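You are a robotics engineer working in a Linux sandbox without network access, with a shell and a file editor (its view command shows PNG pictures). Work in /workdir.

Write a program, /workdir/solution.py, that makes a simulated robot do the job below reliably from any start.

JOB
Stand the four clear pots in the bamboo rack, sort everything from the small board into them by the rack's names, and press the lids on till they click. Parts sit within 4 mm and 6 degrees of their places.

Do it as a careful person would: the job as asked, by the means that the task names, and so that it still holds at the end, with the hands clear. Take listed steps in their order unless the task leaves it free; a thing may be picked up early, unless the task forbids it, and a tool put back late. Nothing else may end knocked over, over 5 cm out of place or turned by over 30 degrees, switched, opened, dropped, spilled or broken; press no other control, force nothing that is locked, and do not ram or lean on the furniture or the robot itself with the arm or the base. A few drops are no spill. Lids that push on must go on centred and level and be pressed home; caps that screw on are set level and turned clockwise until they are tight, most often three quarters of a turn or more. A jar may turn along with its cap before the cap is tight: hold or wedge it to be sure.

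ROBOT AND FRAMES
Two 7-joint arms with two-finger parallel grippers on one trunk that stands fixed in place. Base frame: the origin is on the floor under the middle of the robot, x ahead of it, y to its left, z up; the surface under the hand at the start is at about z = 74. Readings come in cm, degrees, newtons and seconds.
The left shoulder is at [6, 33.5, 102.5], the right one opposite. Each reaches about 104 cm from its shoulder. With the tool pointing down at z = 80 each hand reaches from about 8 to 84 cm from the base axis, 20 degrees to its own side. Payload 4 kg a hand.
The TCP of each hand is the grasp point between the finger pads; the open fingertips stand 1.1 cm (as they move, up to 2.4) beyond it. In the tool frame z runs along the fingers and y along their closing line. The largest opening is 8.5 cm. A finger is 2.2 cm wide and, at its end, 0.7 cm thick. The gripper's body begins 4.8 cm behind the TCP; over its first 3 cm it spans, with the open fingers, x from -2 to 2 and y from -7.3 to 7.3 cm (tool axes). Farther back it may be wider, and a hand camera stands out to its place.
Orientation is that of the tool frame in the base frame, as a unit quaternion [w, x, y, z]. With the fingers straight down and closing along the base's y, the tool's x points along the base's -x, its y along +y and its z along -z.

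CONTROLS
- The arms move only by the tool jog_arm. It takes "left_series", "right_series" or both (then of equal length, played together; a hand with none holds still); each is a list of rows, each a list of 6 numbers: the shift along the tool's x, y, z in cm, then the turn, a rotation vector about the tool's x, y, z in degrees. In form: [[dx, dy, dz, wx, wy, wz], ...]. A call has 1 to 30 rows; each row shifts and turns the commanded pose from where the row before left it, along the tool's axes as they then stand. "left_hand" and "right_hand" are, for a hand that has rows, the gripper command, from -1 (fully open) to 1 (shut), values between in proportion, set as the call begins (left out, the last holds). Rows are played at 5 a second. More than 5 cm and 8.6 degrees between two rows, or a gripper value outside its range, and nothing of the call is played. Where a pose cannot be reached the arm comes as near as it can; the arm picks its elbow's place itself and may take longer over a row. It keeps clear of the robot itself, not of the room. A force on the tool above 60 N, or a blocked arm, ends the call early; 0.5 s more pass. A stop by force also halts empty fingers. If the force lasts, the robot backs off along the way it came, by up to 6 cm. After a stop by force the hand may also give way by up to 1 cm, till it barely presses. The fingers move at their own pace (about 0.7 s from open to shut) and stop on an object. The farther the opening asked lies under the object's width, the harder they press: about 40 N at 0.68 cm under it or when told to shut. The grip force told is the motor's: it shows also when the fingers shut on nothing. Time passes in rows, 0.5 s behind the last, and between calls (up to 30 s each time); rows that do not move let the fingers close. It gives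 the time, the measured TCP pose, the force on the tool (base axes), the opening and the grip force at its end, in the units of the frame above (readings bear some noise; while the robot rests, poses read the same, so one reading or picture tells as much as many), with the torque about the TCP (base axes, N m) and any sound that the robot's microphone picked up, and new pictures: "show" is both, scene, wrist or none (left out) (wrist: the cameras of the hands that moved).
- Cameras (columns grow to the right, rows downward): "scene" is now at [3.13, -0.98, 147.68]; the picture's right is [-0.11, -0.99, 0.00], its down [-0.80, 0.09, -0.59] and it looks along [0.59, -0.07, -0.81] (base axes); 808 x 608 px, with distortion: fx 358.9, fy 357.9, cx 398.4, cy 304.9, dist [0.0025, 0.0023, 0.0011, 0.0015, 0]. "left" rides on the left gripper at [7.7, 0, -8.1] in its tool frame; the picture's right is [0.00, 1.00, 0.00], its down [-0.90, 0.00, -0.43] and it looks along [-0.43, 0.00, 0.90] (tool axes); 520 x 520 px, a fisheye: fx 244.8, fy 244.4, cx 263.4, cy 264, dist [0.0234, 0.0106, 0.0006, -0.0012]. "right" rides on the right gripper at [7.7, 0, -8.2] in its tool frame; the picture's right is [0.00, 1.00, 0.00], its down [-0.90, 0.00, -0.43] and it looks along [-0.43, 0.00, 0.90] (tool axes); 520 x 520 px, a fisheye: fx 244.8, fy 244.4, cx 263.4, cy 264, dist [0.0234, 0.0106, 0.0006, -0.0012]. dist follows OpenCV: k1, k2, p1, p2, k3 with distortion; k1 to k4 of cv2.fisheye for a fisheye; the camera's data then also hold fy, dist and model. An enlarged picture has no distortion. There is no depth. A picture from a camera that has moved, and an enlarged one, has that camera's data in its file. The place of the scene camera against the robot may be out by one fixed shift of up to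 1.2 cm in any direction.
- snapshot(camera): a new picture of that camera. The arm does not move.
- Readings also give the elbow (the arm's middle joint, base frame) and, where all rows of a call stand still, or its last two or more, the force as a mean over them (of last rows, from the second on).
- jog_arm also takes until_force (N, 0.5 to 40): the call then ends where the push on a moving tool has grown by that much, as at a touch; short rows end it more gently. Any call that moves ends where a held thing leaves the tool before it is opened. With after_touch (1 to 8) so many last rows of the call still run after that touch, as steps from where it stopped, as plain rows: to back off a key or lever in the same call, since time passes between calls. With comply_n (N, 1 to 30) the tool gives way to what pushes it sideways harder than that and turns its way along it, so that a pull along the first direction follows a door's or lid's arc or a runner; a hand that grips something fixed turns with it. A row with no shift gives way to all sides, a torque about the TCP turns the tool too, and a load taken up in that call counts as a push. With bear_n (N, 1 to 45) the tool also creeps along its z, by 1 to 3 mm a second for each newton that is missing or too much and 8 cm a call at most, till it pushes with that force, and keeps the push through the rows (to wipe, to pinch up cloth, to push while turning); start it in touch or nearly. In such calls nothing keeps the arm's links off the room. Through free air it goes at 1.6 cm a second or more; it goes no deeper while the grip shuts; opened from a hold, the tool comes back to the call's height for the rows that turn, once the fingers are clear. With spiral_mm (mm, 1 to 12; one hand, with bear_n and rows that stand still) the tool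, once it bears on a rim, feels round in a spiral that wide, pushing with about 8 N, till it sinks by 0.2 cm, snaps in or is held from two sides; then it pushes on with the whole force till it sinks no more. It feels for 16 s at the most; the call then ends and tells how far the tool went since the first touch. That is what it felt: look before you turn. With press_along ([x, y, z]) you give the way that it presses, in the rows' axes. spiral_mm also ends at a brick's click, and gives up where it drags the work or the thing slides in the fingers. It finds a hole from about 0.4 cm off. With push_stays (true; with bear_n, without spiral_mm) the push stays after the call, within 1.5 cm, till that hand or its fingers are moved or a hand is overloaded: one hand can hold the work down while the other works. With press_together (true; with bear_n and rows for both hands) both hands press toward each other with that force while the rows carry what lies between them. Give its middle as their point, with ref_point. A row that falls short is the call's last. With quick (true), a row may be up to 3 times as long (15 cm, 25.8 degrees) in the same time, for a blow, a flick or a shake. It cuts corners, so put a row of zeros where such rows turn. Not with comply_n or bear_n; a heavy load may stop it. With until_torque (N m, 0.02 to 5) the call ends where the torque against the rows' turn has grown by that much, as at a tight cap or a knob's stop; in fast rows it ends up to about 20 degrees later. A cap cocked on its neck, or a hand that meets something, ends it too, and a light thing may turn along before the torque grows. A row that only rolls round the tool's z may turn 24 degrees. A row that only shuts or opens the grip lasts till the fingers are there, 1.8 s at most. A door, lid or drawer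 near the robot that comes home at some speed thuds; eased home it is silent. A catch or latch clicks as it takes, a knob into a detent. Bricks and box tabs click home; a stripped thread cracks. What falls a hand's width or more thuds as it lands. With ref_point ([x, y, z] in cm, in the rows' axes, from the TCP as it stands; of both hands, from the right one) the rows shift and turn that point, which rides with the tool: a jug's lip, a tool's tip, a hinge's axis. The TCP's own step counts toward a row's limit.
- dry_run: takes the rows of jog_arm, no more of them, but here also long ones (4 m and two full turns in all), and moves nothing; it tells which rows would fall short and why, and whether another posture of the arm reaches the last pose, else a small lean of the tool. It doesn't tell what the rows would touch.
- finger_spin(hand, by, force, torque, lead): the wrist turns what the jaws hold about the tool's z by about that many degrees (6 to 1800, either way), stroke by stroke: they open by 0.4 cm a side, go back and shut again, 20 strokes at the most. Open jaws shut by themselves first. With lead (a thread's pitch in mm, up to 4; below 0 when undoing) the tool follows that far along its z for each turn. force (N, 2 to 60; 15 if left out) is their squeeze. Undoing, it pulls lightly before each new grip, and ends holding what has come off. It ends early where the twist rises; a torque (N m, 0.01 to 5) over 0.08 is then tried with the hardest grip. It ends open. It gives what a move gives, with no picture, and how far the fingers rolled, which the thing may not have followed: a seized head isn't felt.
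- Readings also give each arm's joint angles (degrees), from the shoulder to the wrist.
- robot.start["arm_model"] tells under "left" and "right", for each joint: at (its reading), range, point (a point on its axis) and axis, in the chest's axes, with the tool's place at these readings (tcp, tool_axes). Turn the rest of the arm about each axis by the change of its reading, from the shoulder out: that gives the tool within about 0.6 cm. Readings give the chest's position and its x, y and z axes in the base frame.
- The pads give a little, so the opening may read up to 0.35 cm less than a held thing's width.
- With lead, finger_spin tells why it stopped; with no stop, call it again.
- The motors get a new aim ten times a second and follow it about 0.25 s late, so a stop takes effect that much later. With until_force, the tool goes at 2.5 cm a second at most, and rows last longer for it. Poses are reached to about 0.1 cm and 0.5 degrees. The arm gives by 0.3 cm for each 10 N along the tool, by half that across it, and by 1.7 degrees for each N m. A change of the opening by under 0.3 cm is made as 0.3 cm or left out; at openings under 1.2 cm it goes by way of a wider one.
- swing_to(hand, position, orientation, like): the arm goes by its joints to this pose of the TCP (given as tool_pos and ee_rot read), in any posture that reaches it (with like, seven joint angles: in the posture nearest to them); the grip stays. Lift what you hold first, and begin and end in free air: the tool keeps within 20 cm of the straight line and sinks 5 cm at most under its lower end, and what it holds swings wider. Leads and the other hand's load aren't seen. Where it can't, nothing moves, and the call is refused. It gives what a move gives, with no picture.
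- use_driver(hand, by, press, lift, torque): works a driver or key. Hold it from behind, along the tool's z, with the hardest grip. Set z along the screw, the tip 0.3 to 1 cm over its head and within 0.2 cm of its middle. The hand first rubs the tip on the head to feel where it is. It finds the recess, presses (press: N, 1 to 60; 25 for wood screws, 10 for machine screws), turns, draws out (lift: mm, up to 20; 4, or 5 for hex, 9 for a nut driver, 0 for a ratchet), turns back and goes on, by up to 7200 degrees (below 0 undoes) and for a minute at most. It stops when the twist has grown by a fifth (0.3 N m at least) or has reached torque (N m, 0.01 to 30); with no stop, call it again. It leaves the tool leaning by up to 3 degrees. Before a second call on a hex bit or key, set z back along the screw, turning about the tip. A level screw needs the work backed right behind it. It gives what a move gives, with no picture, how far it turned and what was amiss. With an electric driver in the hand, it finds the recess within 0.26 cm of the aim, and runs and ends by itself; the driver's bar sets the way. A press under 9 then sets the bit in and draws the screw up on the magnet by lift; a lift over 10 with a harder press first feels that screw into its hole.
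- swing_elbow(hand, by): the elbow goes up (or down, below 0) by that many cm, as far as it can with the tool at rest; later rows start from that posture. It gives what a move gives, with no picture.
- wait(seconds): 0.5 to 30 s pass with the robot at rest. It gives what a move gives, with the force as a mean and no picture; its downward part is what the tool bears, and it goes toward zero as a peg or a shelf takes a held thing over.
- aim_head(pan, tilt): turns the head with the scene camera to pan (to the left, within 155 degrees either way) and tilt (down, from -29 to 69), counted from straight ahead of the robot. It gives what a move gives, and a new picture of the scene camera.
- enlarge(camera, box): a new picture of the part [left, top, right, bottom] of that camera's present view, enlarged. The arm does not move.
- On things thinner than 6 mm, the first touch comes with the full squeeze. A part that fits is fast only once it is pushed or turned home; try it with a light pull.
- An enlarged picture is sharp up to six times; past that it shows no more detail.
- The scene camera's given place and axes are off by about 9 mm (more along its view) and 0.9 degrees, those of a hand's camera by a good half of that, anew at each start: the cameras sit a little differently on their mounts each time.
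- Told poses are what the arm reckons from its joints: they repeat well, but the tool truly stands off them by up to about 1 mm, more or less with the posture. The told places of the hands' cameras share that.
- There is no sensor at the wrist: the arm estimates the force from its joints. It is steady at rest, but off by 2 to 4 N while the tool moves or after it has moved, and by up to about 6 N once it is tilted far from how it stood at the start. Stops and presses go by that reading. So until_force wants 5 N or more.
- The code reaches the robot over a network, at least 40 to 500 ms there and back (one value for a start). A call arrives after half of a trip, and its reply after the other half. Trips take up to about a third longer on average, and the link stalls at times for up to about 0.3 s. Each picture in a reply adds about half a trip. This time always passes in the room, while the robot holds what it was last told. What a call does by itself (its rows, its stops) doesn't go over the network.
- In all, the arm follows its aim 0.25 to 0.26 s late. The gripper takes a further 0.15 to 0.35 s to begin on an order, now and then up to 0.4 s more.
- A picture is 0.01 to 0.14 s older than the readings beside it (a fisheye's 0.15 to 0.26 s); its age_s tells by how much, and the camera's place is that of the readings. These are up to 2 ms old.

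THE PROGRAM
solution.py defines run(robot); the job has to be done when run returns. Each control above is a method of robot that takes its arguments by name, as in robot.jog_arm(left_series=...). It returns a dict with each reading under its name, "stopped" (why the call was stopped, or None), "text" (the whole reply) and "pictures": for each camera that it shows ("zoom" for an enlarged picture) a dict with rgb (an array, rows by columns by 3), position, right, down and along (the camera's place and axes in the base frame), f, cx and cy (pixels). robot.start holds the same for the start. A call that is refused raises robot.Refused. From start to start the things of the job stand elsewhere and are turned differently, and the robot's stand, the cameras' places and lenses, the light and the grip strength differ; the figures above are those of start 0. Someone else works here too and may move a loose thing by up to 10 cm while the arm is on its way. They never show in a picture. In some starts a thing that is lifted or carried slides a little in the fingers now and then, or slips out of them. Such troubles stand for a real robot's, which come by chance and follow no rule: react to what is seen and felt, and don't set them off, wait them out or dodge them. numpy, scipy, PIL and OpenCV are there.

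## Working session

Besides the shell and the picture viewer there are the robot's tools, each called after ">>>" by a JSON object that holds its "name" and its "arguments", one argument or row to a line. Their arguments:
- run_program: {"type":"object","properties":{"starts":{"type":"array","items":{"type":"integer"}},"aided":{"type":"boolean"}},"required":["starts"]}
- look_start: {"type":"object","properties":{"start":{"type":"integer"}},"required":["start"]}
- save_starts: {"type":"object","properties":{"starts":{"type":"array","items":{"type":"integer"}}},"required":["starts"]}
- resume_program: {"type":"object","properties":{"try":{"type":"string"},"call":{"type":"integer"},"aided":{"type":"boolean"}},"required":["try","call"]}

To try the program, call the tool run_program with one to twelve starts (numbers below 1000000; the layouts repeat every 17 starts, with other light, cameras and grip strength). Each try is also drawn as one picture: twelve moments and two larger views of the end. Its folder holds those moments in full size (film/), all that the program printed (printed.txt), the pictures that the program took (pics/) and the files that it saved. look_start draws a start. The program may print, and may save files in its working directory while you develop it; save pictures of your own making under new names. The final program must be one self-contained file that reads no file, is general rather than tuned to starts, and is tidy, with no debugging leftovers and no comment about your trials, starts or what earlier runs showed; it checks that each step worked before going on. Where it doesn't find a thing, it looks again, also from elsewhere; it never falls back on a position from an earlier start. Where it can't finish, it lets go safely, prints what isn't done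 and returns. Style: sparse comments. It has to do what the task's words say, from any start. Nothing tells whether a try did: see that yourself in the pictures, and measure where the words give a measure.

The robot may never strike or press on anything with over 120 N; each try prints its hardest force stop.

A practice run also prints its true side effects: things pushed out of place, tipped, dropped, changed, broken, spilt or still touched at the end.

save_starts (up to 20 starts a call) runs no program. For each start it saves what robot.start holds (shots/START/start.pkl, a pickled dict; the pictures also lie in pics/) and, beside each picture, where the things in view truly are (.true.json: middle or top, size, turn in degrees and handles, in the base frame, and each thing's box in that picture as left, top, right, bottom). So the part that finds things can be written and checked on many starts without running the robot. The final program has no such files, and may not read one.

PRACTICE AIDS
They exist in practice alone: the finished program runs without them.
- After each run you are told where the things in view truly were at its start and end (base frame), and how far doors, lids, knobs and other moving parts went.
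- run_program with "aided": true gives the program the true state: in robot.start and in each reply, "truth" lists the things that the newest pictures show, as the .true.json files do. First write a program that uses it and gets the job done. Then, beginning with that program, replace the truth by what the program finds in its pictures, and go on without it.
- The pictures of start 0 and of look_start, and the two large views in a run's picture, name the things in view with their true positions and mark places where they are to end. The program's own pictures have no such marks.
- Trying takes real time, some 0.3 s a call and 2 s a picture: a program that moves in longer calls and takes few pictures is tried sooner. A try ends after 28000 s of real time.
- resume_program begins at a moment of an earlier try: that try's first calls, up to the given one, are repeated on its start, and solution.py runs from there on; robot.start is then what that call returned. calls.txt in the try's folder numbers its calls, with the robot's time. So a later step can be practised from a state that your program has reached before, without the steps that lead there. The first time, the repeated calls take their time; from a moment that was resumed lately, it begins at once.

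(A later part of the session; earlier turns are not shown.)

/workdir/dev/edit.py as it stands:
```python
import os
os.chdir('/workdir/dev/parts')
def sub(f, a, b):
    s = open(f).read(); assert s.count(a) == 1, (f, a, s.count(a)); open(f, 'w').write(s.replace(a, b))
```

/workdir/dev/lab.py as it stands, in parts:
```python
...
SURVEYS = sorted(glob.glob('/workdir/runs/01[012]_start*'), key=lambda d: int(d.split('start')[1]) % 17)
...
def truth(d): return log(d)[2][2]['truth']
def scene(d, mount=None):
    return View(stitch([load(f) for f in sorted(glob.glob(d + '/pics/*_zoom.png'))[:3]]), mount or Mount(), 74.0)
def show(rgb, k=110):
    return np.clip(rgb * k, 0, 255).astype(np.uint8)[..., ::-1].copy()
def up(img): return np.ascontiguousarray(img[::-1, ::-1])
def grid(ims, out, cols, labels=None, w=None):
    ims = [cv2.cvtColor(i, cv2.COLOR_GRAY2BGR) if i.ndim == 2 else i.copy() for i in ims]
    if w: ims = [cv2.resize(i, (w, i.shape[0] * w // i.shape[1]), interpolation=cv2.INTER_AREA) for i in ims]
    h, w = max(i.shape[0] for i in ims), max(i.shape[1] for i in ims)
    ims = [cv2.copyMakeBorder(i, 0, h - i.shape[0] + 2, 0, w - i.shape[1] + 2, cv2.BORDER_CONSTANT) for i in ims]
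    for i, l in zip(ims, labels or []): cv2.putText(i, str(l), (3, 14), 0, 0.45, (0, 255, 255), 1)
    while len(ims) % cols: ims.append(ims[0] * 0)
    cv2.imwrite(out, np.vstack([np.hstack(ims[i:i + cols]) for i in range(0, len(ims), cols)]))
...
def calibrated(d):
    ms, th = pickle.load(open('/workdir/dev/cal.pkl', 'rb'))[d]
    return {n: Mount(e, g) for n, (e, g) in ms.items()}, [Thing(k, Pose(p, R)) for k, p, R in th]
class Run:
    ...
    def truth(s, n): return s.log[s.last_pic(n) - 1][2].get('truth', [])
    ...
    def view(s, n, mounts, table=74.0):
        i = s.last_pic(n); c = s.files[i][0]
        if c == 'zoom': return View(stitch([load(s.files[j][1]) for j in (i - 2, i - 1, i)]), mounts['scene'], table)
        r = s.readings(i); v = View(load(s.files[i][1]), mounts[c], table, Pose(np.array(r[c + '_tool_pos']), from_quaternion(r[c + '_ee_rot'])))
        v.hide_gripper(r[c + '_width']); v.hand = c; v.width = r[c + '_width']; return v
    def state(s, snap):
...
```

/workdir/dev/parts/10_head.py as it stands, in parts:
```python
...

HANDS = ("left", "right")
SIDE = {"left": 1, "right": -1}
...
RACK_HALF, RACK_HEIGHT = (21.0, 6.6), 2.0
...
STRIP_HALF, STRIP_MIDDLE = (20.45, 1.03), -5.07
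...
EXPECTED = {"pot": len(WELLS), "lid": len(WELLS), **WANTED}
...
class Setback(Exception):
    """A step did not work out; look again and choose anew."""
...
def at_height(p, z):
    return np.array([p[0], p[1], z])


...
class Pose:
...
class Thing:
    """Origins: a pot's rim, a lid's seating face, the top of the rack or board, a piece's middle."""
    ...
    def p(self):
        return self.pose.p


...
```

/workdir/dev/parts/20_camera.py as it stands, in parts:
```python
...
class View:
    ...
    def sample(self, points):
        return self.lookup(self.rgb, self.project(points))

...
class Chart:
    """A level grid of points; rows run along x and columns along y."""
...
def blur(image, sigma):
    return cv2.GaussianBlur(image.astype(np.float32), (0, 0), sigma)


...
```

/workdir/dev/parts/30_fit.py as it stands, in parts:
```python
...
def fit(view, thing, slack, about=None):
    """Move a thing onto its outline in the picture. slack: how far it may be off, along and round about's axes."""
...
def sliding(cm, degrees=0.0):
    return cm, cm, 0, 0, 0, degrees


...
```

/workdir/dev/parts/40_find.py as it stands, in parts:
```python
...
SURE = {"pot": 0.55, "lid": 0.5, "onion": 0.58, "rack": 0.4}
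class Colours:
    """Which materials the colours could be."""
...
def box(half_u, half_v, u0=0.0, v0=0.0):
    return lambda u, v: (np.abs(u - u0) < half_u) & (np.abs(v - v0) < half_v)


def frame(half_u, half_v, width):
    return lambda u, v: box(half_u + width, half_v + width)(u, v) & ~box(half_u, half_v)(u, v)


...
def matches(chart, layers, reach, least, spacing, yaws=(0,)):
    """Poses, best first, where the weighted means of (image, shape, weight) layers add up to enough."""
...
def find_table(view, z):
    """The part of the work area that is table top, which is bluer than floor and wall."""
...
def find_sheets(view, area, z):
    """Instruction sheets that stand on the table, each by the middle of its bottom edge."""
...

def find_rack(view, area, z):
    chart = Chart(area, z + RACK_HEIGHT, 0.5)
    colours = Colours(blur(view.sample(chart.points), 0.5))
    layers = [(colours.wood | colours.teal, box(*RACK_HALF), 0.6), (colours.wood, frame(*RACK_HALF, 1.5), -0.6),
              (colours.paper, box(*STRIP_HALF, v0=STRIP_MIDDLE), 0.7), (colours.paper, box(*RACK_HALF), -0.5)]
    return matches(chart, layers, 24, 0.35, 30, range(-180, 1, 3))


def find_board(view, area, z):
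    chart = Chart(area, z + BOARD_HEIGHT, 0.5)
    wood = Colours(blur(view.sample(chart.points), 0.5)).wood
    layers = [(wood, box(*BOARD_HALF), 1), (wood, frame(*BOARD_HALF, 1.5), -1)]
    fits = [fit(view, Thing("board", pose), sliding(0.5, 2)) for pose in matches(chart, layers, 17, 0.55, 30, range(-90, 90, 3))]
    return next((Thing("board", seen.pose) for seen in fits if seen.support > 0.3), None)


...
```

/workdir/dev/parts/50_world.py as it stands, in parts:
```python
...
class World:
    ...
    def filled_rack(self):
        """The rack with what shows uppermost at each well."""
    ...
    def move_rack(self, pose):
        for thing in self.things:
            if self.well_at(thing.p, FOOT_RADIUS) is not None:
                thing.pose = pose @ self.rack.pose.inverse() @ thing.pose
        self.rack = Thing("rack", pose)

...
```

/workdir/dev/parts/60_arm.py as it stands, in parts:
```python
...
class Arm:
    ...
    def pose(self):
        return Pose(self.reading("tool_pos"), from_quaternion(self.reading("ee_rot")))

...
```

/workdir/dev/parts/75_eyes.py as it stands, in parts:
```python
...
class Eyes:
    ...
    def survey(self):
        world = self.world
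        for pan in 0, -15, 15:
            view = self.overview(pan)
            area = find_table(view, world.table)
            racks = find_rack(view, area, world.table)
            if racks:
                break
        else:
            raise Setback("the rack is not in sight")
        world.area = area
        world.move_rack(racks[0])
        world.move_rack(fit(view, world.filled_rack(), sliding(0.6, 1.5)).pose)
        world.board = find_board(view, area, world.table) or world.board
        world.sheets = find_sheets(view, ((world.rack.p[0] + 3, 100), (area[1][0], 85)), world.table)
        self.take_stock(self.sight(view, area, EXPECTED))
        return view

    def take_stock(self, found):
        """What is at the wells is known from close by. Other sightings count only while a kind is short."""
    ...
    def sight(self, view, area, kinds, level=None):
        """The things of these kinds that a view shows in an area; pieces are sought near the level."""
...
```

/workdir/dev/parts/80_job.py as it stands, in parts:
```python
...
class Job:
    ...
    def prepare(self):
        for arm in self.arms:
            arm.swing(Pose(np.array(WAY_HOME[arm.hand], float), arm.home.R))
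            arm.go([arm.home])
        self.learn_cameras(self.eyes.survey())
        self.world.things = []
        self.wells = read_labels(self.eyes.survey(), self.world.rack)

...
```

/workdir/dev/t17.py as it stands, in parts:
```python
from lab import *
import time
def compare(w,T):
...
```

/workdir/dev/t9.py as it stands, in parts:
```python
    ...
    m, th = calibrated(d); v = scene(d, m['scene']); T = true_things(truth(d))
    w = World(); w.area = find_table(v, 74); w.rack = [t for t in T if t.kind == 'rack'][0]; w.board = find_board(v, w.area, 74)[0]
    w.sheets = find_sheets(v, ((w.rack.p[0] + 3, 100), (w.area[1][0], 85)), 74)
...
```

View /workdir/dev/m0.png

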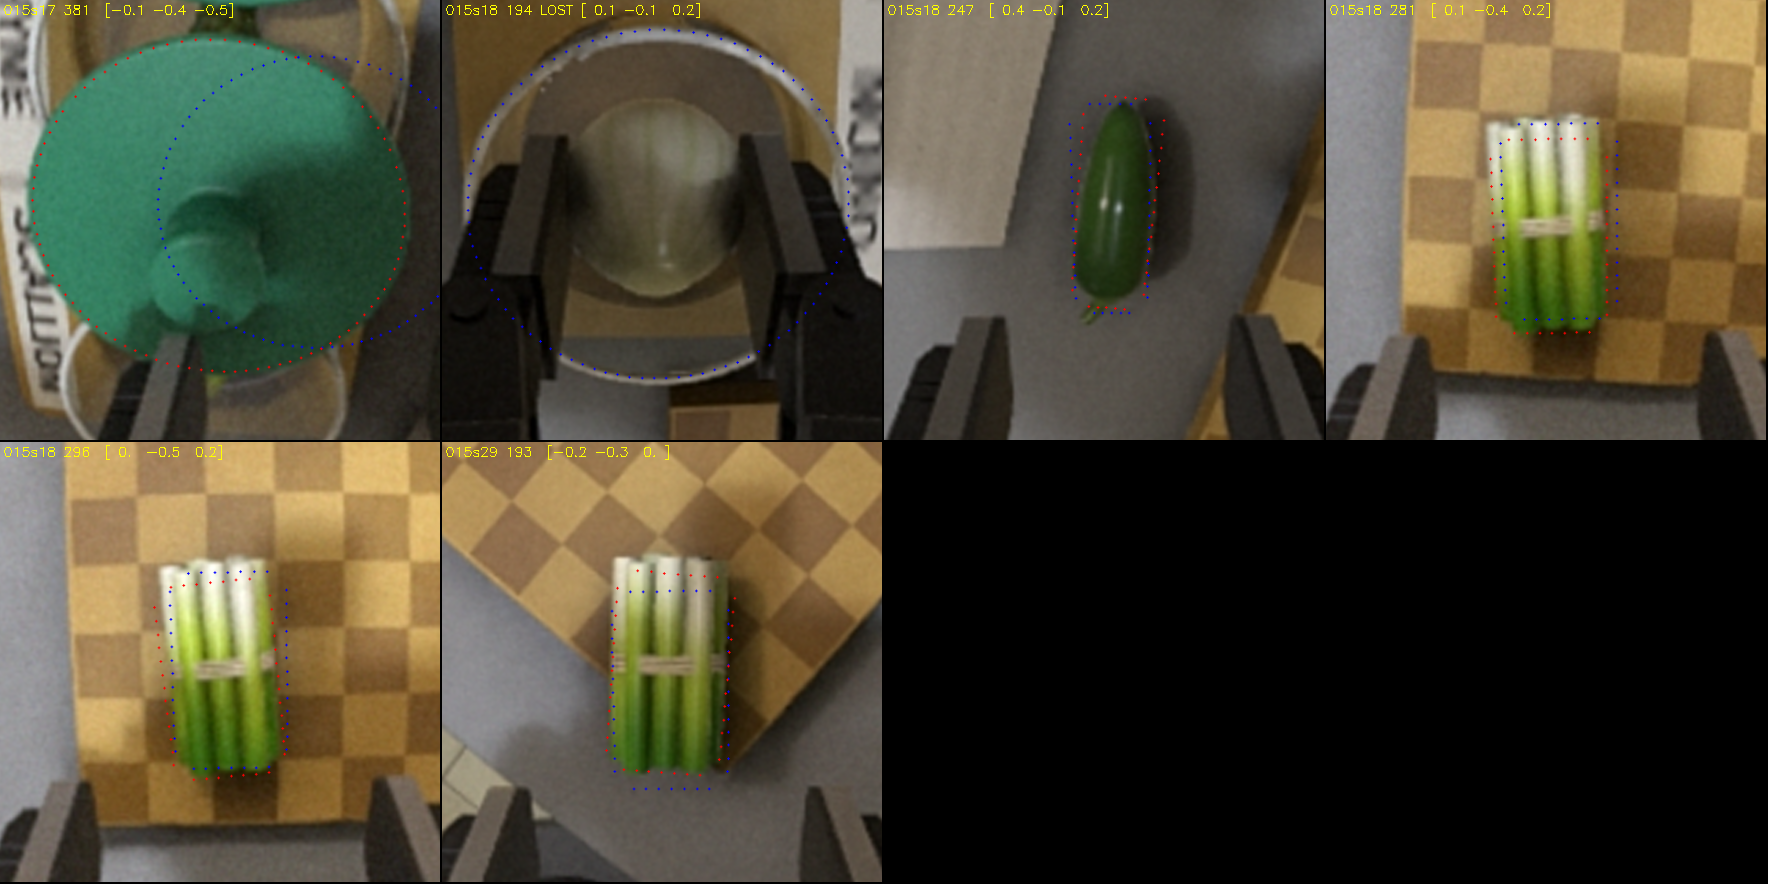

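```bash
cd /workdir/dev && python - <<'EOF'
from edit import *
sub('75_eyes.py','''            area = find_table(view, world.table)
            racks = find_rack(view, area, world.table)
            if racks:
                break
        else:
            raise Setback("the rack is not in sight")
        world.area = area
        world.move_rack(racks[0])
        world.move_rack(fit(view, world.filled_rack(), sliding(0.6, 1.5)).pose)
        world.board = find_board(view, area, world.table) or world.board
        world.sheets = find_sheets(view, ((world.rack.p[0] + 3, 100), (area[1][0], 85)), world.table)
        self.take_stock(self.sight(view, area, EXPECTED))
''','''            world.area = area = find_table(view, world.table)
            rack = find_rack(view, area, world.table, world.rack and world.filled_rack())
            if rack:
                break
        else:
            raise Setback("the rack is not in sight")
        world.move_rack(rack)
        world.board = find_board(view, area, world.table) or world.board
        world.sheets = find_sheets(view, ((world.rack.p[0] + 3, 100), (area[1][0], 85)), world.table)
        self.take_stock(self.sight(view, area, EXPECTED))
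''')
sub('40_find.py','''def find_rack(view, area, z):
''','''def find_rack(view, area, z, known):
''')
sub('40_find.py','''    return matches(chart, layers, 24, 0.35, 30, range(-180, 1, 3))
''','''    guesses = matches(chart, layers, 24, 0.2, 8, range(-180, 1, 3))[:4] + ([Pose(at_height(known.p, chart.z), known.pose.R)] if known else [])
    fits = [fit(view, replace(known or Thing("rack", pose), pose=pose), sliding(0.7, 2)) for pose in guesses]
    if DEBUG: print([(f.pose.p[:2].round(), round(float(f.support), 2), round(float(f.shown), 2)) for f in fits])
    best = max(fits, key=lambda seen: seen.support * seen.shown, default=None)
    return best.pose if best and best.support > SURE["rack"] else None
''')
sub('10_head.py','HANDS = (','DEBUG = False\nHANDS = (')
EOF
sed -i 's/^import time/import time\nimport lab; lab.DEBUG=bool(os.environ.get("DEBUG"))/' t17.py
DEBUG=1 python t17.py | sed 's/array//g' | grep "^\[" | cut -c1-200;  DEBUG=1 python t17.py '015_start17' 015_start18 015_start29| sed 's/array//g' | grep "^\[" | cut -c1-200 | awk 'NR%2==0'
```

```text
[(([ 61., -13.]), 0.72, 1.0), (([ 97., -13.]), 0.06, 0.73), (([57., 11.]), 0.27, 1.0), (([68., 42.]), 0.1, 1.0)]
[(([66., -6.]), 0.74, 1.0), (([85., -7.]), 0.27, 1.0), (([99., -6.]), 0.14, 0.74), (([90.,  8.]), 0.06, 0.82)]
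[(([ 58., -19.]), 0.77, 1.0), (([ 97., -16.]), 0.07, 0.76), (([77., 41.]), 0.15, 0.92), (([ 68., -54.]), 0.14, 1.0)]
[(([67., -6.]), 0.76, 1.0), (([98., -9.]), 0.16, 0.76), (([84., -6.]), 0.26, 1.0), (([ 84., -14.]), 0.2, 1.0)]
[(([ 55., -16.]), 0.8, 1.0), (([ 95., -14.]), 0.07, 0.79), (([ 96., -23.]), 0.04, 0.79), (([89., 11.]), 0.2, 0.69)]
[(([58., -4.]), 0.76, 1.0), (([ 97., -15.]), 0.04, 0.75), (([ 85., -10.]), 0.12, 0.91), (([54., 39.]), 0.02, 1.0)]
[(([ 66., -13.]), 0.78, 1.0), (([88., -9.]), 0.27, 0.95), (([ 85., -23.]), 0.16, 1.0), (([ 97., -15.]), 0.14, 0.75)]
[(([ 57., -11.]), 0.73, 1.0), (([ 98., -16.]), 0.13, 0.58), (([ 83., -12.]), 0.25, 1.0), (([64., 44.]), 0.02, 1.0)]
[(([57., -9.]), 0.72, 1.0), (([ 97., -10.]), 0.11, 0.76), (([56., 12.]), 0.34, 1.0), (([ 83., -10.]), 0.25, 1.0)]
[(([ 58., -12.]), 0.75, 1.0), (([96., -5.]), 0.04, 0.77), (([83., 19.]), 0.13, 0.77), (([54., 36.]), 0.03, 1.0)]
[(([67., -8.]), 0.74, 1.0), (([88., -7.]), 0.25, 1.0), (([57., 37.]), 0.03, 1.0), (([ 96., -22.]), 0.05, 0.79)]
[(([ 58., -13.]), 0.77, 1.0), (([ 97., -12.]), 0.14, 0.77), (([ 82., -13.]), 0.26, 1.0), (([87., 12.]), 0.15, 0.69)]
[(([74., -5.]), 0.76, 1.0), (([95., -5.]), 0.13, 0.79), (([63., 38.]), 0.03, 1.0), (([57., 48.]), 0.0, 0.0)]
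[(([ 58., -10.]), 0.73, 1.0), (([ 96., -11.]), 0.07, 0.76), (([87., 14.]), 0.14, 0.68), (([68., 42.]), 0.1, 1.0)]
[(([ 62., -11.]), 0.75, 1.0), (([96., -7.]), 0.19, 0.75), (([84., -6.]), 0.26, 1.0), (([61., 12.]), 0.3, 1.0)]
[(([ 58., -11.]), 0.78, 1.0), (([ 97., -11.]), 0.12, 0.77), (([58., 12.]), 0.34, 1.0), (([68., 42.]), 0.1, 1.0)]
[(([ 63., -17.]), 0.76, 1.0), (([ 97., -24.]), 0.14, 0.77), (([ 87., -20.]), 0.26, 1.0), (([78., 40.]), 0.12, 0.92)]
[(([ 61., -13.]), 0.76, 1.0), (([ 95., -17.]), 0.12, 0.78), (([56., 12.]), 0.16, 1.0), (([54., 37.]), 0.03, 1.0), (([ 61., -13.]), 0.76, 1.0)]
[(([ 95., -16.]), 0.11, 0.46), (([ 61., -13.]), 0.85, 1.0), (([76., 11.]), 0.05, 0.94), (([89., 12.]), 0.06, 0.64), (([ 61., -13.]), 0.85, 1.0)]
[(([ 61., -13.]), 0.71, 1.0), (([ 95., -16.]), 0.11, 0.47), (([58.,  6.]), 0.16, 1.0), (([56., 12.]), 0.1, 1.0), (([ 61., -13.]), 0.71, 1.0)]
[(([61., -8.]), 0.49, 1.0), (([57., 13.]), 0.19, 1.0), (([ 95., -16.]), 0.12, 0.44), (([90., 12.]), 0.07, 0.6), (([ 62., -11.]), 0.33, 1.0)]
[(([61., -8.]), 0.35, 1.0), (([57., 13.]), 0.19, 1.0), (([ 95., -16.]), 0.13, 0.44), (([ 63., -21.]), 0.26, 1.0), (([ 62., -11.]), 0.32, 1.0)]Traceback (most recent call last):
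  File "/workdir/dev/t17.py", line 24, in <module>
    e.survey(); T=true_things(r.truth(n)); rk=[u for u in T if u.kind=='rack'][0]
    ~~~~~~~~^^
  File "/workdir/dev/parts/75_eyes.py", line 37, in survey
    raise Setback("the rack is not in sight")
lab.Setback: the rack is not in sight
```

```bash
cd /workdir/dev && python - <<'EOF'
from edit import *
sub('75_eyes.py','world.rack and world.filled_rack())','world.rack)')
sub('75_eyes.py','''        world.move_rack(rack)
''','''        world.move_rack(rack)
        world.move_rack(fit(view, world.filled_rack(), sliding(0.2, 0.5)).pose)
''')
sub('40_find.py','''replace(known or Thing("rack", pose), pose=pose)''','''Thing("rack", pose)''')
EOF
DEBUG=1 python t17.py '015_start17' 015_start18 015_start29| sed 's/array//g' | grep "^\[\|Error\|Setb" | cut -c1-200 | awk 'NR%2==0'
```

```text
[(([ 61., -13.]), 0.75, 1.0), (([ 95., -16.]), 0.14, 0.82), (([57., 11.]), 0.29, 1.0), (([52., 37.]), 0.04, 1.0), (([ 61., -13.]), 0.75, 1.0)]
[(([ 95., -16.]), 0.13, 0.82), (([ 61., -13.]), 0.72, 1.0), (([78., 11.]), 0.14, 0.92), (([89., 12.]), 0.16, 0.69), (([ 61., -13.]), 0.72, 1.0)]
[(([ 61., -13.]), 0.68, 1.0), (([ 97., -17.]), 0.09, 0.79), (([58.,  4.]), 0.36, 1.0), (([56., 12.]), 0.24, 1.0), (([ 61., -13.]), 0.68, 1.0)]
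[(([61., -8.]), 0.7, 1.0), (([57., 13.]), 0.32, 1.0), (([ 95., -16.]), 0.15, 0.82), (([90., 12.]), 0.17, 0.66), (([ 62., -12.]), 0.54, 1.0)]
[(([61., -8.]), 0.68, 1.0), (([58., 12.]), 0.35, 1.0), (([ 95., -16.]), 0.14, 0.82), (([ 64., -23.]), 0.36, 1.0), (([ 62., -11.]), 0.54, 1.0)]
[(([61., -8.]), 0.7, 1.0), (([57., 13.]), 0.34, 1.0), (([ 95., -16.]), 0.14, 0.82), (([ 83., -10.]), 0.06, 0.9), (([ 62., -11.]), 0.56, 1.0)]
[(([61., -8.]), 0.7, 1.0), (([57., 13.]), 0.34, 1.0), (([ 97., -12.]), 0.07, 0.78), (([93., 12.]), 0.21, 0.62), (([ 62., -11.]), 0.56, 1.0)]
[(([61., -8.]), 0.7, 1.0), (([ 98., -17.]), 0.09, 0.78), (([57., 13.]), 0.34, 1.0), (([ 83., -12.]), 0.06, 0.92), (([ 62., -12.]), 0.54, 1.0)]
[(([66., -6.]), 0.73, 1.0), (([ 98., -11.]), 0.14, 0.69), (([63., 54.]), 0.0, 0.0), (([85., -7.]), 0.26, 1.0), (([66., -6.]), 0.73, 1.0)]
[(([66., -6.]), 0.74, 1.0), (([ 98., -11.]), 0.14, 0.69), (([68., 53.]), 0.02, 1.0), (([85., -7.]), 0.26, 1.0), (([66., -6.]), 0.74, 1.0)]
[(([ 98., -11.]), 0.14, 0.69), (([67., 54.]), 0.02, 0.99), (([85., -7.]), 0.26, 1.0), (([59., 33.]), 0.09, 1.0), (([66., -6.]), 0.71, 1.0)]
[(([ 98., -11.]), 0.14, 0.69), (([63., 54.]), 0.0, 0.0), (([85., -7.]), 0.26, 1.0), (([59., 33.]), 0.09, 1.0), (([66., -6.]), 0.72, 1.0)]
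[(([ 98., -11.]), 0.14, 0.69), (([63., 54.]), 0.0, 0.0), (([85., -7.]), 0.26, 1.0), (([59., 33.]), 0.09, 1.0), (([66., -6.]), 0.71, 1.0)]
[(([ 98., -11.]), 0.14, 0.69), (([63., 54.]), 0.0, 0.0), (([59., 33.]), 0.09, 1.0), (([85., -7.]), 0.26, 1.0), (([66., -6.]), 0.71, 1.0)]
[(([63., 37.]), 0.02, 1.0), (([ 98., -11.]), 0.14, 0.69), (([67., 53.]), 0.02, 1.0), (([85., -7.]), 0.26, 1.0), (([66., -6.]), 0.71, 1.0)]
[(([66., 33.]), 0.09, 1.0), (([ 98., -11.]), 0.14, 0.69), (([67., 53.]), 0.02, 1.0), (([85., -7.]), 0.26, 1.0), (([66., -6.]), 0.71, 1.0)]
[(([74., -5.]), 0.76, 1.0), (([92., -7.]), 0.3, 0.84), (([66., 38.]), 0.01, 0.94), (([68., 54.]), 0.0, 0.0), (([74., -5.]), 0.76, 1.0)]
[(([92., -7.]), 0.28, 0.84), (([68., 36.]), 0.03, 1.0), (([68., 54.]), 0.0, 0.0), (([74., -5.]), 0.73, 1.0), (([74., -5.]), 0.73, 1.0)]
[(([92., -7.]), 0.28, 0.84), (([68., 36.]), 0.02, 1.0), (([68., 54.]), 0.0, 0.0), (([74., -5.]), 0.73, 1.0), (([74., -5.]), 0.73, 1.0)]
[(([92., -7.]), 0.28, 0.84), (([68., 36.]), 0.02, 1.0), (([72., 53.]), 0.01, 0.98), (([74., -5.]), 0.73, 1.0), (([74., -5.]), 0.73, 1.0)]
[(([92., -7.]), 0.28, 0.84), (([68., 36.]), 0.02, 1.0), (([68., 54.]), 0.0, 0.0), (([74., -5.]), 0.73, 1.0), (([74., -5.]), 0.73, 1.0)]
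[(([92., -7.]), 0.27, 0.84), (([66., 34.]), 0.06, 1.0), (([68., 54.]), 0.0, 0.0), (([74., -5.]), 0.7, 1.0), (([74., -5.]), 0.7, 1.0)]
[(([92., -7.]), 0.27, 0.84), (([66., 34.]), 0.05, 1.0), (([72., 53.]), 0.02, 0.99), (([74., -5.]), 0.7, 1.0), (([74., -5.]), 0.7, 1.0)]
[(([92., -7.]), 0.27, 0.84), (([64., 34.]), 0.07, 1.0), (([69., 54.]), 0.0, 0.0), (([74., -5.]), 0.7, 1.0), (([74., -5.]), 0.7, 1.0)]
[(([92., -7.]), 0.26, 0.84), (([74., -5.]), 0.67, 1.0), (([64., 34.]), 0.07, 1.0), (([68., 54.]), 0.0, 0.0), (([74., -5.]), 0.67, 1.0)]
```

```bash
cd /workdir/dev && cat > t18.py <<'EOF'
from lab import *
ims=[]
for rn,k in (('015_start18',1),('015_start18',-1),('015_start17',3)):
    r=Run(rn); snap=[s for s in r.snaps if s[1]=='survey'][k]; w,e,a=r.state(snap); v=r.view(snap[0]+4,e.mounts,w.table)
    chart=Chart(((45,85),(-35,25)),76,0.125); rgb=v.sample(chart.points); c=Colours(blur(rgb,2))
    ims+= [up(show(rgb)), up((np.dstack([c.paper,c.teal,c.wood])*255).astype(np.uint8))]
    print(np.median(rgb[-40:,:40].reshape(-1,3),axis=0))
grid(ims,'m0.png',2)
EOF
python t18.py
```

```text
[0.71 0.79 0.74]
[0.91 0.9  0.89]
[0.85 0.77 0.65]
```

View /workdir/dev/m0.png

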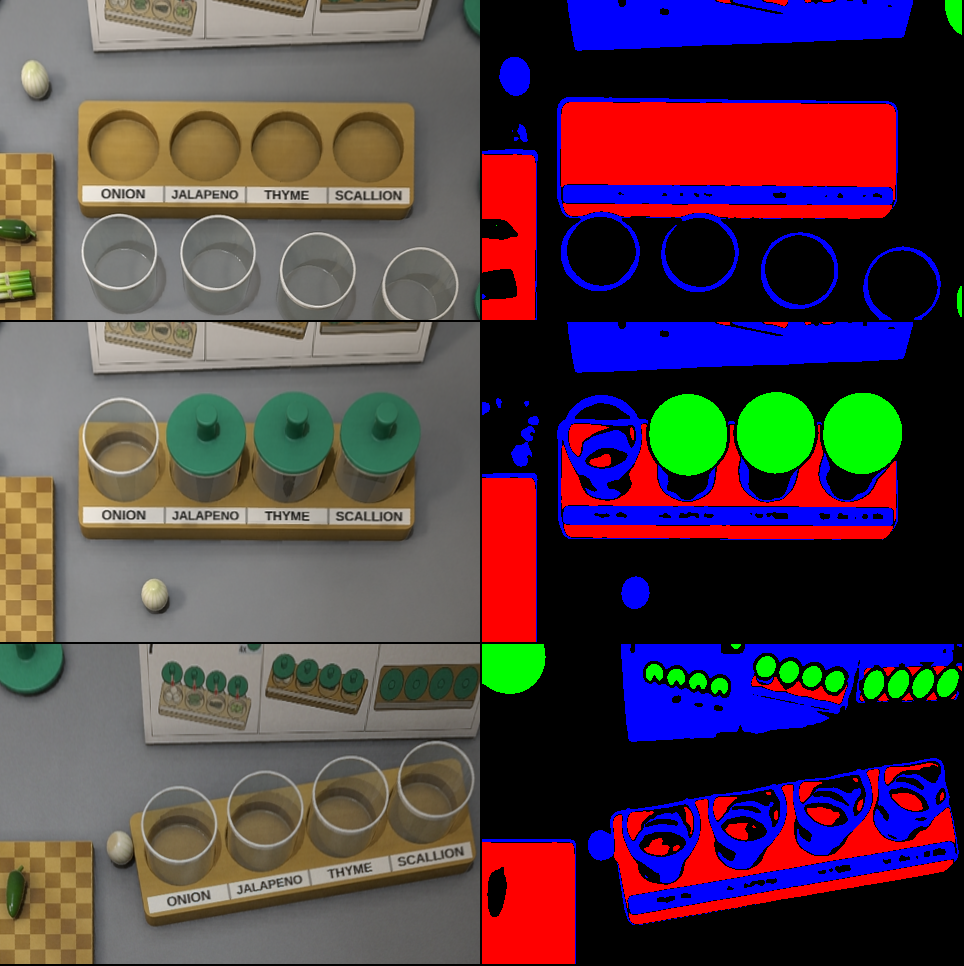

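```bash
cd /workdir/dev && python - <<'EOF'
from edit import *
sub('40_find.py','''def frame(half_u, half_v, width):
    return lambda u, v: box(half_u + width, half_v + width)(u, v) & ~box(half_u, half_v)(u, v)''','''def frame(half_u, half_v, width, v0=0.0):
    return lambda u, v: box(half_u + width, half_v + width)(u, v - v0) & ~box(half_u, half_v)(u, v - v0)''')
sub('40_find.py','''    layers = [(colours.wood | colours.teal, box(*RACK_HALF), 0.6), (colours.wood, frame(*RACK_HALF, 1.5), -0.6),
              (colours.paper, box(*STRIP_HALF, v0=STRIP_MIDDLE), 0.7), (colours.paper, box(*RACK_HALF), -0.5)]
    guesses = matches(chart, layers, 24, 0.2, 8, range(-180, 1, 3))[:4] + ([Pose(at_height(known.p, chart.z), known.pose.R)] if known else [])
''','''    layers = [(colours.paper, box(*STRIP_HALF, v0=STRIP_MIDDLE), 0.4), (colours.wood, frame(*STRIP_HALF, 1, STRIP_MIDDLE), 0.7),
              (colours.wood, box(*RACK_HALF), 0.2), (colours.wood, frame(*RACK_HALF, 1.5), -0.3)]
    guesses = matches(chart, layers, 24, 0.3, 8, range(-180, 1, 2))[:4]
    guesses += [Pose(at_height(known.p, chart.z), known.pose.R)] if known else []
''')
EOF
(DEBUG=1 python t17.py;  DEBUG=1 python t17.py '015_start17' 015_start18 015_start29 | awk 'NR%3==0')| sed 's/array//g' | grep "^\[\|Error\|Setb" | cut -c1-60
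```

```text
[(([ 61., -13.]), 0.72, 1.0), (([57., 12.]), 0.26, 1.0), (([
[(([66., -6.]), 0.74, 1.0), (([52., 36.]), 0.04, 1.0), (([85
[(([ 58., -19.]), 0.77, 1.0), (([58., 26.]), 0.03, 1.0), (([
[(([67., -6.]), 0.76, 1.0), (([67.,  3.]), 0.53, 1.0), (([64
[(([ 55., -16.]), 0.8, 1.0), (([56., 10.]), 0.04, 1.0), (([4
[(([58., -4.]), 0.76, 1.0), (([58.,  4.]), 0.54, 1.0), (([ 9
[(([ 66., -13.]), 0.77, 1.0), (([61., 32.]), 0.03, 1.0), (([
[(([ 57., -11.]), 0.73, 1.0), (([54., 35.]), 0.11, 1.0), (([
[(([57., -9.]), 0.71, 1.0), (([56., 12.]), 0.34, 1.0), (([ 8
[(([ 58., -12.]), 0.75, 1.0), (([54., 35.]), 0.1, 1.0), (([8
[(([67., -8.]), 0.74, 1.0), (([69., 15.]), 0.04, 1.0), (([50
[(([ 58., -13.]), 0.77, 1.0), (([58.,  5.]), 0.4, 1.0), (([5
[(([74., -5.]), 0.76, 1.0), (([63., 40.]), 0.11, 1.0), (([95
[(([ 58., -10.]), 0.73, 1.0), (([58.,  7.]), 0.38, 1.0), (([
[(([ 62., -11.]), 0.75, 1.0), (([62.,  6.]), 0.39, 1.0), (([
[(([ 58., -11.]), 0.78, 1.0), (([58., 33.]), 0.03, 1.0), (([
[(([ 63., -17.]), 0.76, 1.0), (([59., 30.]), 0.11, 1.0), (([
[(([ 61., -13.]), 0.71, 1.0), (([58.,  2.]), 0.43, 1.0), (([
[(([ 61., -13.]), 0.68, 1.0), (([58.,  2.]), 0.36, 1.0), (([
[(([61., -8.]), 0.69, 1.0), (([57., 13.]), 0.32, 1.0), (([ 9
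[(([61., -8.]), 0.7, 1.0), (([ 93., -13.]), 0.12, 0.81), (([
[(([61., -8.]), 0.7, 1.0), (([58.,  9.]), 0.39, 1.0), (([ 93
[(([61., -8.]), 0.7, 1.0), (([ 93., -13.]), 0.12, 0.81), (([
[(([66., -6.]), 0.74, 1.0), (([56., 39.]), 0.02, 1.0), (([87
[(([66., -6.]), 0.71, 1.0), (([55., 38.]), 0.04, 1.0), (([89
[(([66., -6.]), 0.71, 1.0), (([56., 39.]), 0.02, 1.0), (([87
[(([66., -6.]), 0.71, 1.0), (([56., 39.]), 0.03, 1.0), (([87
[(([66., -6.]), 0.71, 1.0), (([64., 29.]), 0.02, 1.0), (([55
[(([74., -5.]), 0.73, 1.0), (([69., 34.]), 0.02, 1.0), (([60
[(([74., -5.]), 0.73, 1.0), (([68., 33.]), 0.03, 1.0), (([60
[(([74., -5.]), 0.73, 1.0), (([68., 33.]), 0.04, 1.0), (([60
[(([74., -5.]), 0.7, 1.0), (([67., 23.]), 0.06, 1.0), (([62.
[(([74., -5.]), 0.7, 1.0), (([67., 25.]), 0.06, 0.99), (([61
[(([74., -5.]), 0.67, 1.0), (([67., 24.]), 0.06, 1.0), (([61
```

```bash
cd /workdir/dev && sed -i 's/w.board = find_board(v, w.area, 74)\[0\]/w.board = find_board(v, w.area, 74)/' t9.py && (python t9.py 0 1 2 3 4 5 6 7 8 > t9a.txt & python t9.py 9 10 11 12 13 14 15 16 > t9b.txt; wait); cat t9a.txt t9b.txt | python -c "
import sys,re
for l in sys.stdin:
    h,*r=l.strip().split(' ',2); parts=r[1].split(' | ')
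    def bad(p):
        c=[float(x) for x in re.findall(r'[ >](\d+\.\d)/y',p)]
        return 'FAIL' in p or 'RELAY' in p or (c and (c[0]>4 or c[1]>9))
    print(h,r[0],' | '.join(p for p in parts if bad(p)))
"
```

```text
0 75s thy2:RELAY L 5.4/y170>1.4/y75 n4 d0.2 R 0.3/y-15>2.1/y-105 n4 d1.3 
1 48s thy2:L 8.3/y53>5.1/y-0/r0p-15 n5 d1.3 
2 58s 
3 45s lid1:RELAY FAIL
4 67s sca3:R 4.9/y-75/r15p0>1.4/y-120 n4 d0.7 
5 61s thy2:L 5.5/y70/r-0p15>2.8/y120/r0p15 n5 d1.3 
6 45s thy2:RELAY L 0.5/y-155>1.7/y75 n3 d0.2 R 0.3/y-105>2.2/y-105 n4 d1.3 
7 51s 
8 52s 
9 65s 
10 39s thy2:L 4.7/y-157>5.2/y135/r0p15 n4 d2.0 
11 66s jal1:R 15.2/y-27/r0p-30>3.5/y-135/r-0p-15 n4 d1.3 
12 27s thy2:R 6.0/y-32/r15p0>4.4/y-150/r0p15 n4 d1.3 
13 61s thy2:R 8.8/y-110>1.6/y-90 n4 d0.7 
14 54s 
15 66s sca3:RELAY L 0.0/y100>1.6/y90 n3 d0.2 R 0.0/y-90>2.2/y-90 n4 d1.3 
16 46s thy2:R 5.7/y-18/r-0p-30>3.3/y-90/r-0p-15 n3 d1.3 
```

```bash
cd /workdir/dev && cat > t19.py <<'EOF'
from lab import *
ims=[]
for i in sys.argv[1:]:
    d=SURVEYS[int(i)]; m,th=calibrated(d); v=scene(d,m['scene'])
    im=show(v.rgb); ims.append(im)
    print(i,[(t['name'][:12],t['centre'],t['size'],t['yaw']) for t in truth(d) if 'lid' in t['name'] or 'sheet' in t['name'] or 'card' in t['name'] or 'jal' in t['name']])
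grid(ims,'m0.png',1,w=1500)
EOF
python t19.py 3 11
```

```text
3 [('small jalape', [44.4, 39.0, 76.4], [4.7, 4.6, 2.0], -95.0), ('small jalape', [55.5, 26.9, 76.4], [4.7, 4.6, 2.0], 43.0), ('prep pot lid', [47.0, -39.7, 75.6], [9.4, 9.4, 3.3], 126.0), ('prep pot lid', [65.1, -39.3, 75.6], [9.4, 9.4, 3.3], -88.0), ('prep pot lid', [84.6, -33.6, 75.6], [9.4, 9.4, 3.3], -95.0), ('prep pot lid', [81.9, 25.6, 75.6], [9.4, 9.4, 3.3], 130.0)]
11 [('small jalape', [54.8, 37.9, 74.8], [4.7, 4.6, 2.0], -115.0), ('small jalape', [54.2, 11.4, 75.1], [4.7, 4.6, 2.0], -45.0), ('prep pot lid', [42.1, -45.8, 75.6], [9.4, 9.4, 3.3], 121.0), ('prep pot lid', [55.6, -42.2, 75.6], [9.4, 9.4, 3.3], -85.0), ('prep pot lid', [69.0, -44.0, 75.6], [9.4, 9.4, 3.3], -38.0), ('prep pot lid', [70.3, 18.3, 75.6], [9.4, 9.4, 3.3], -129.0)]
```

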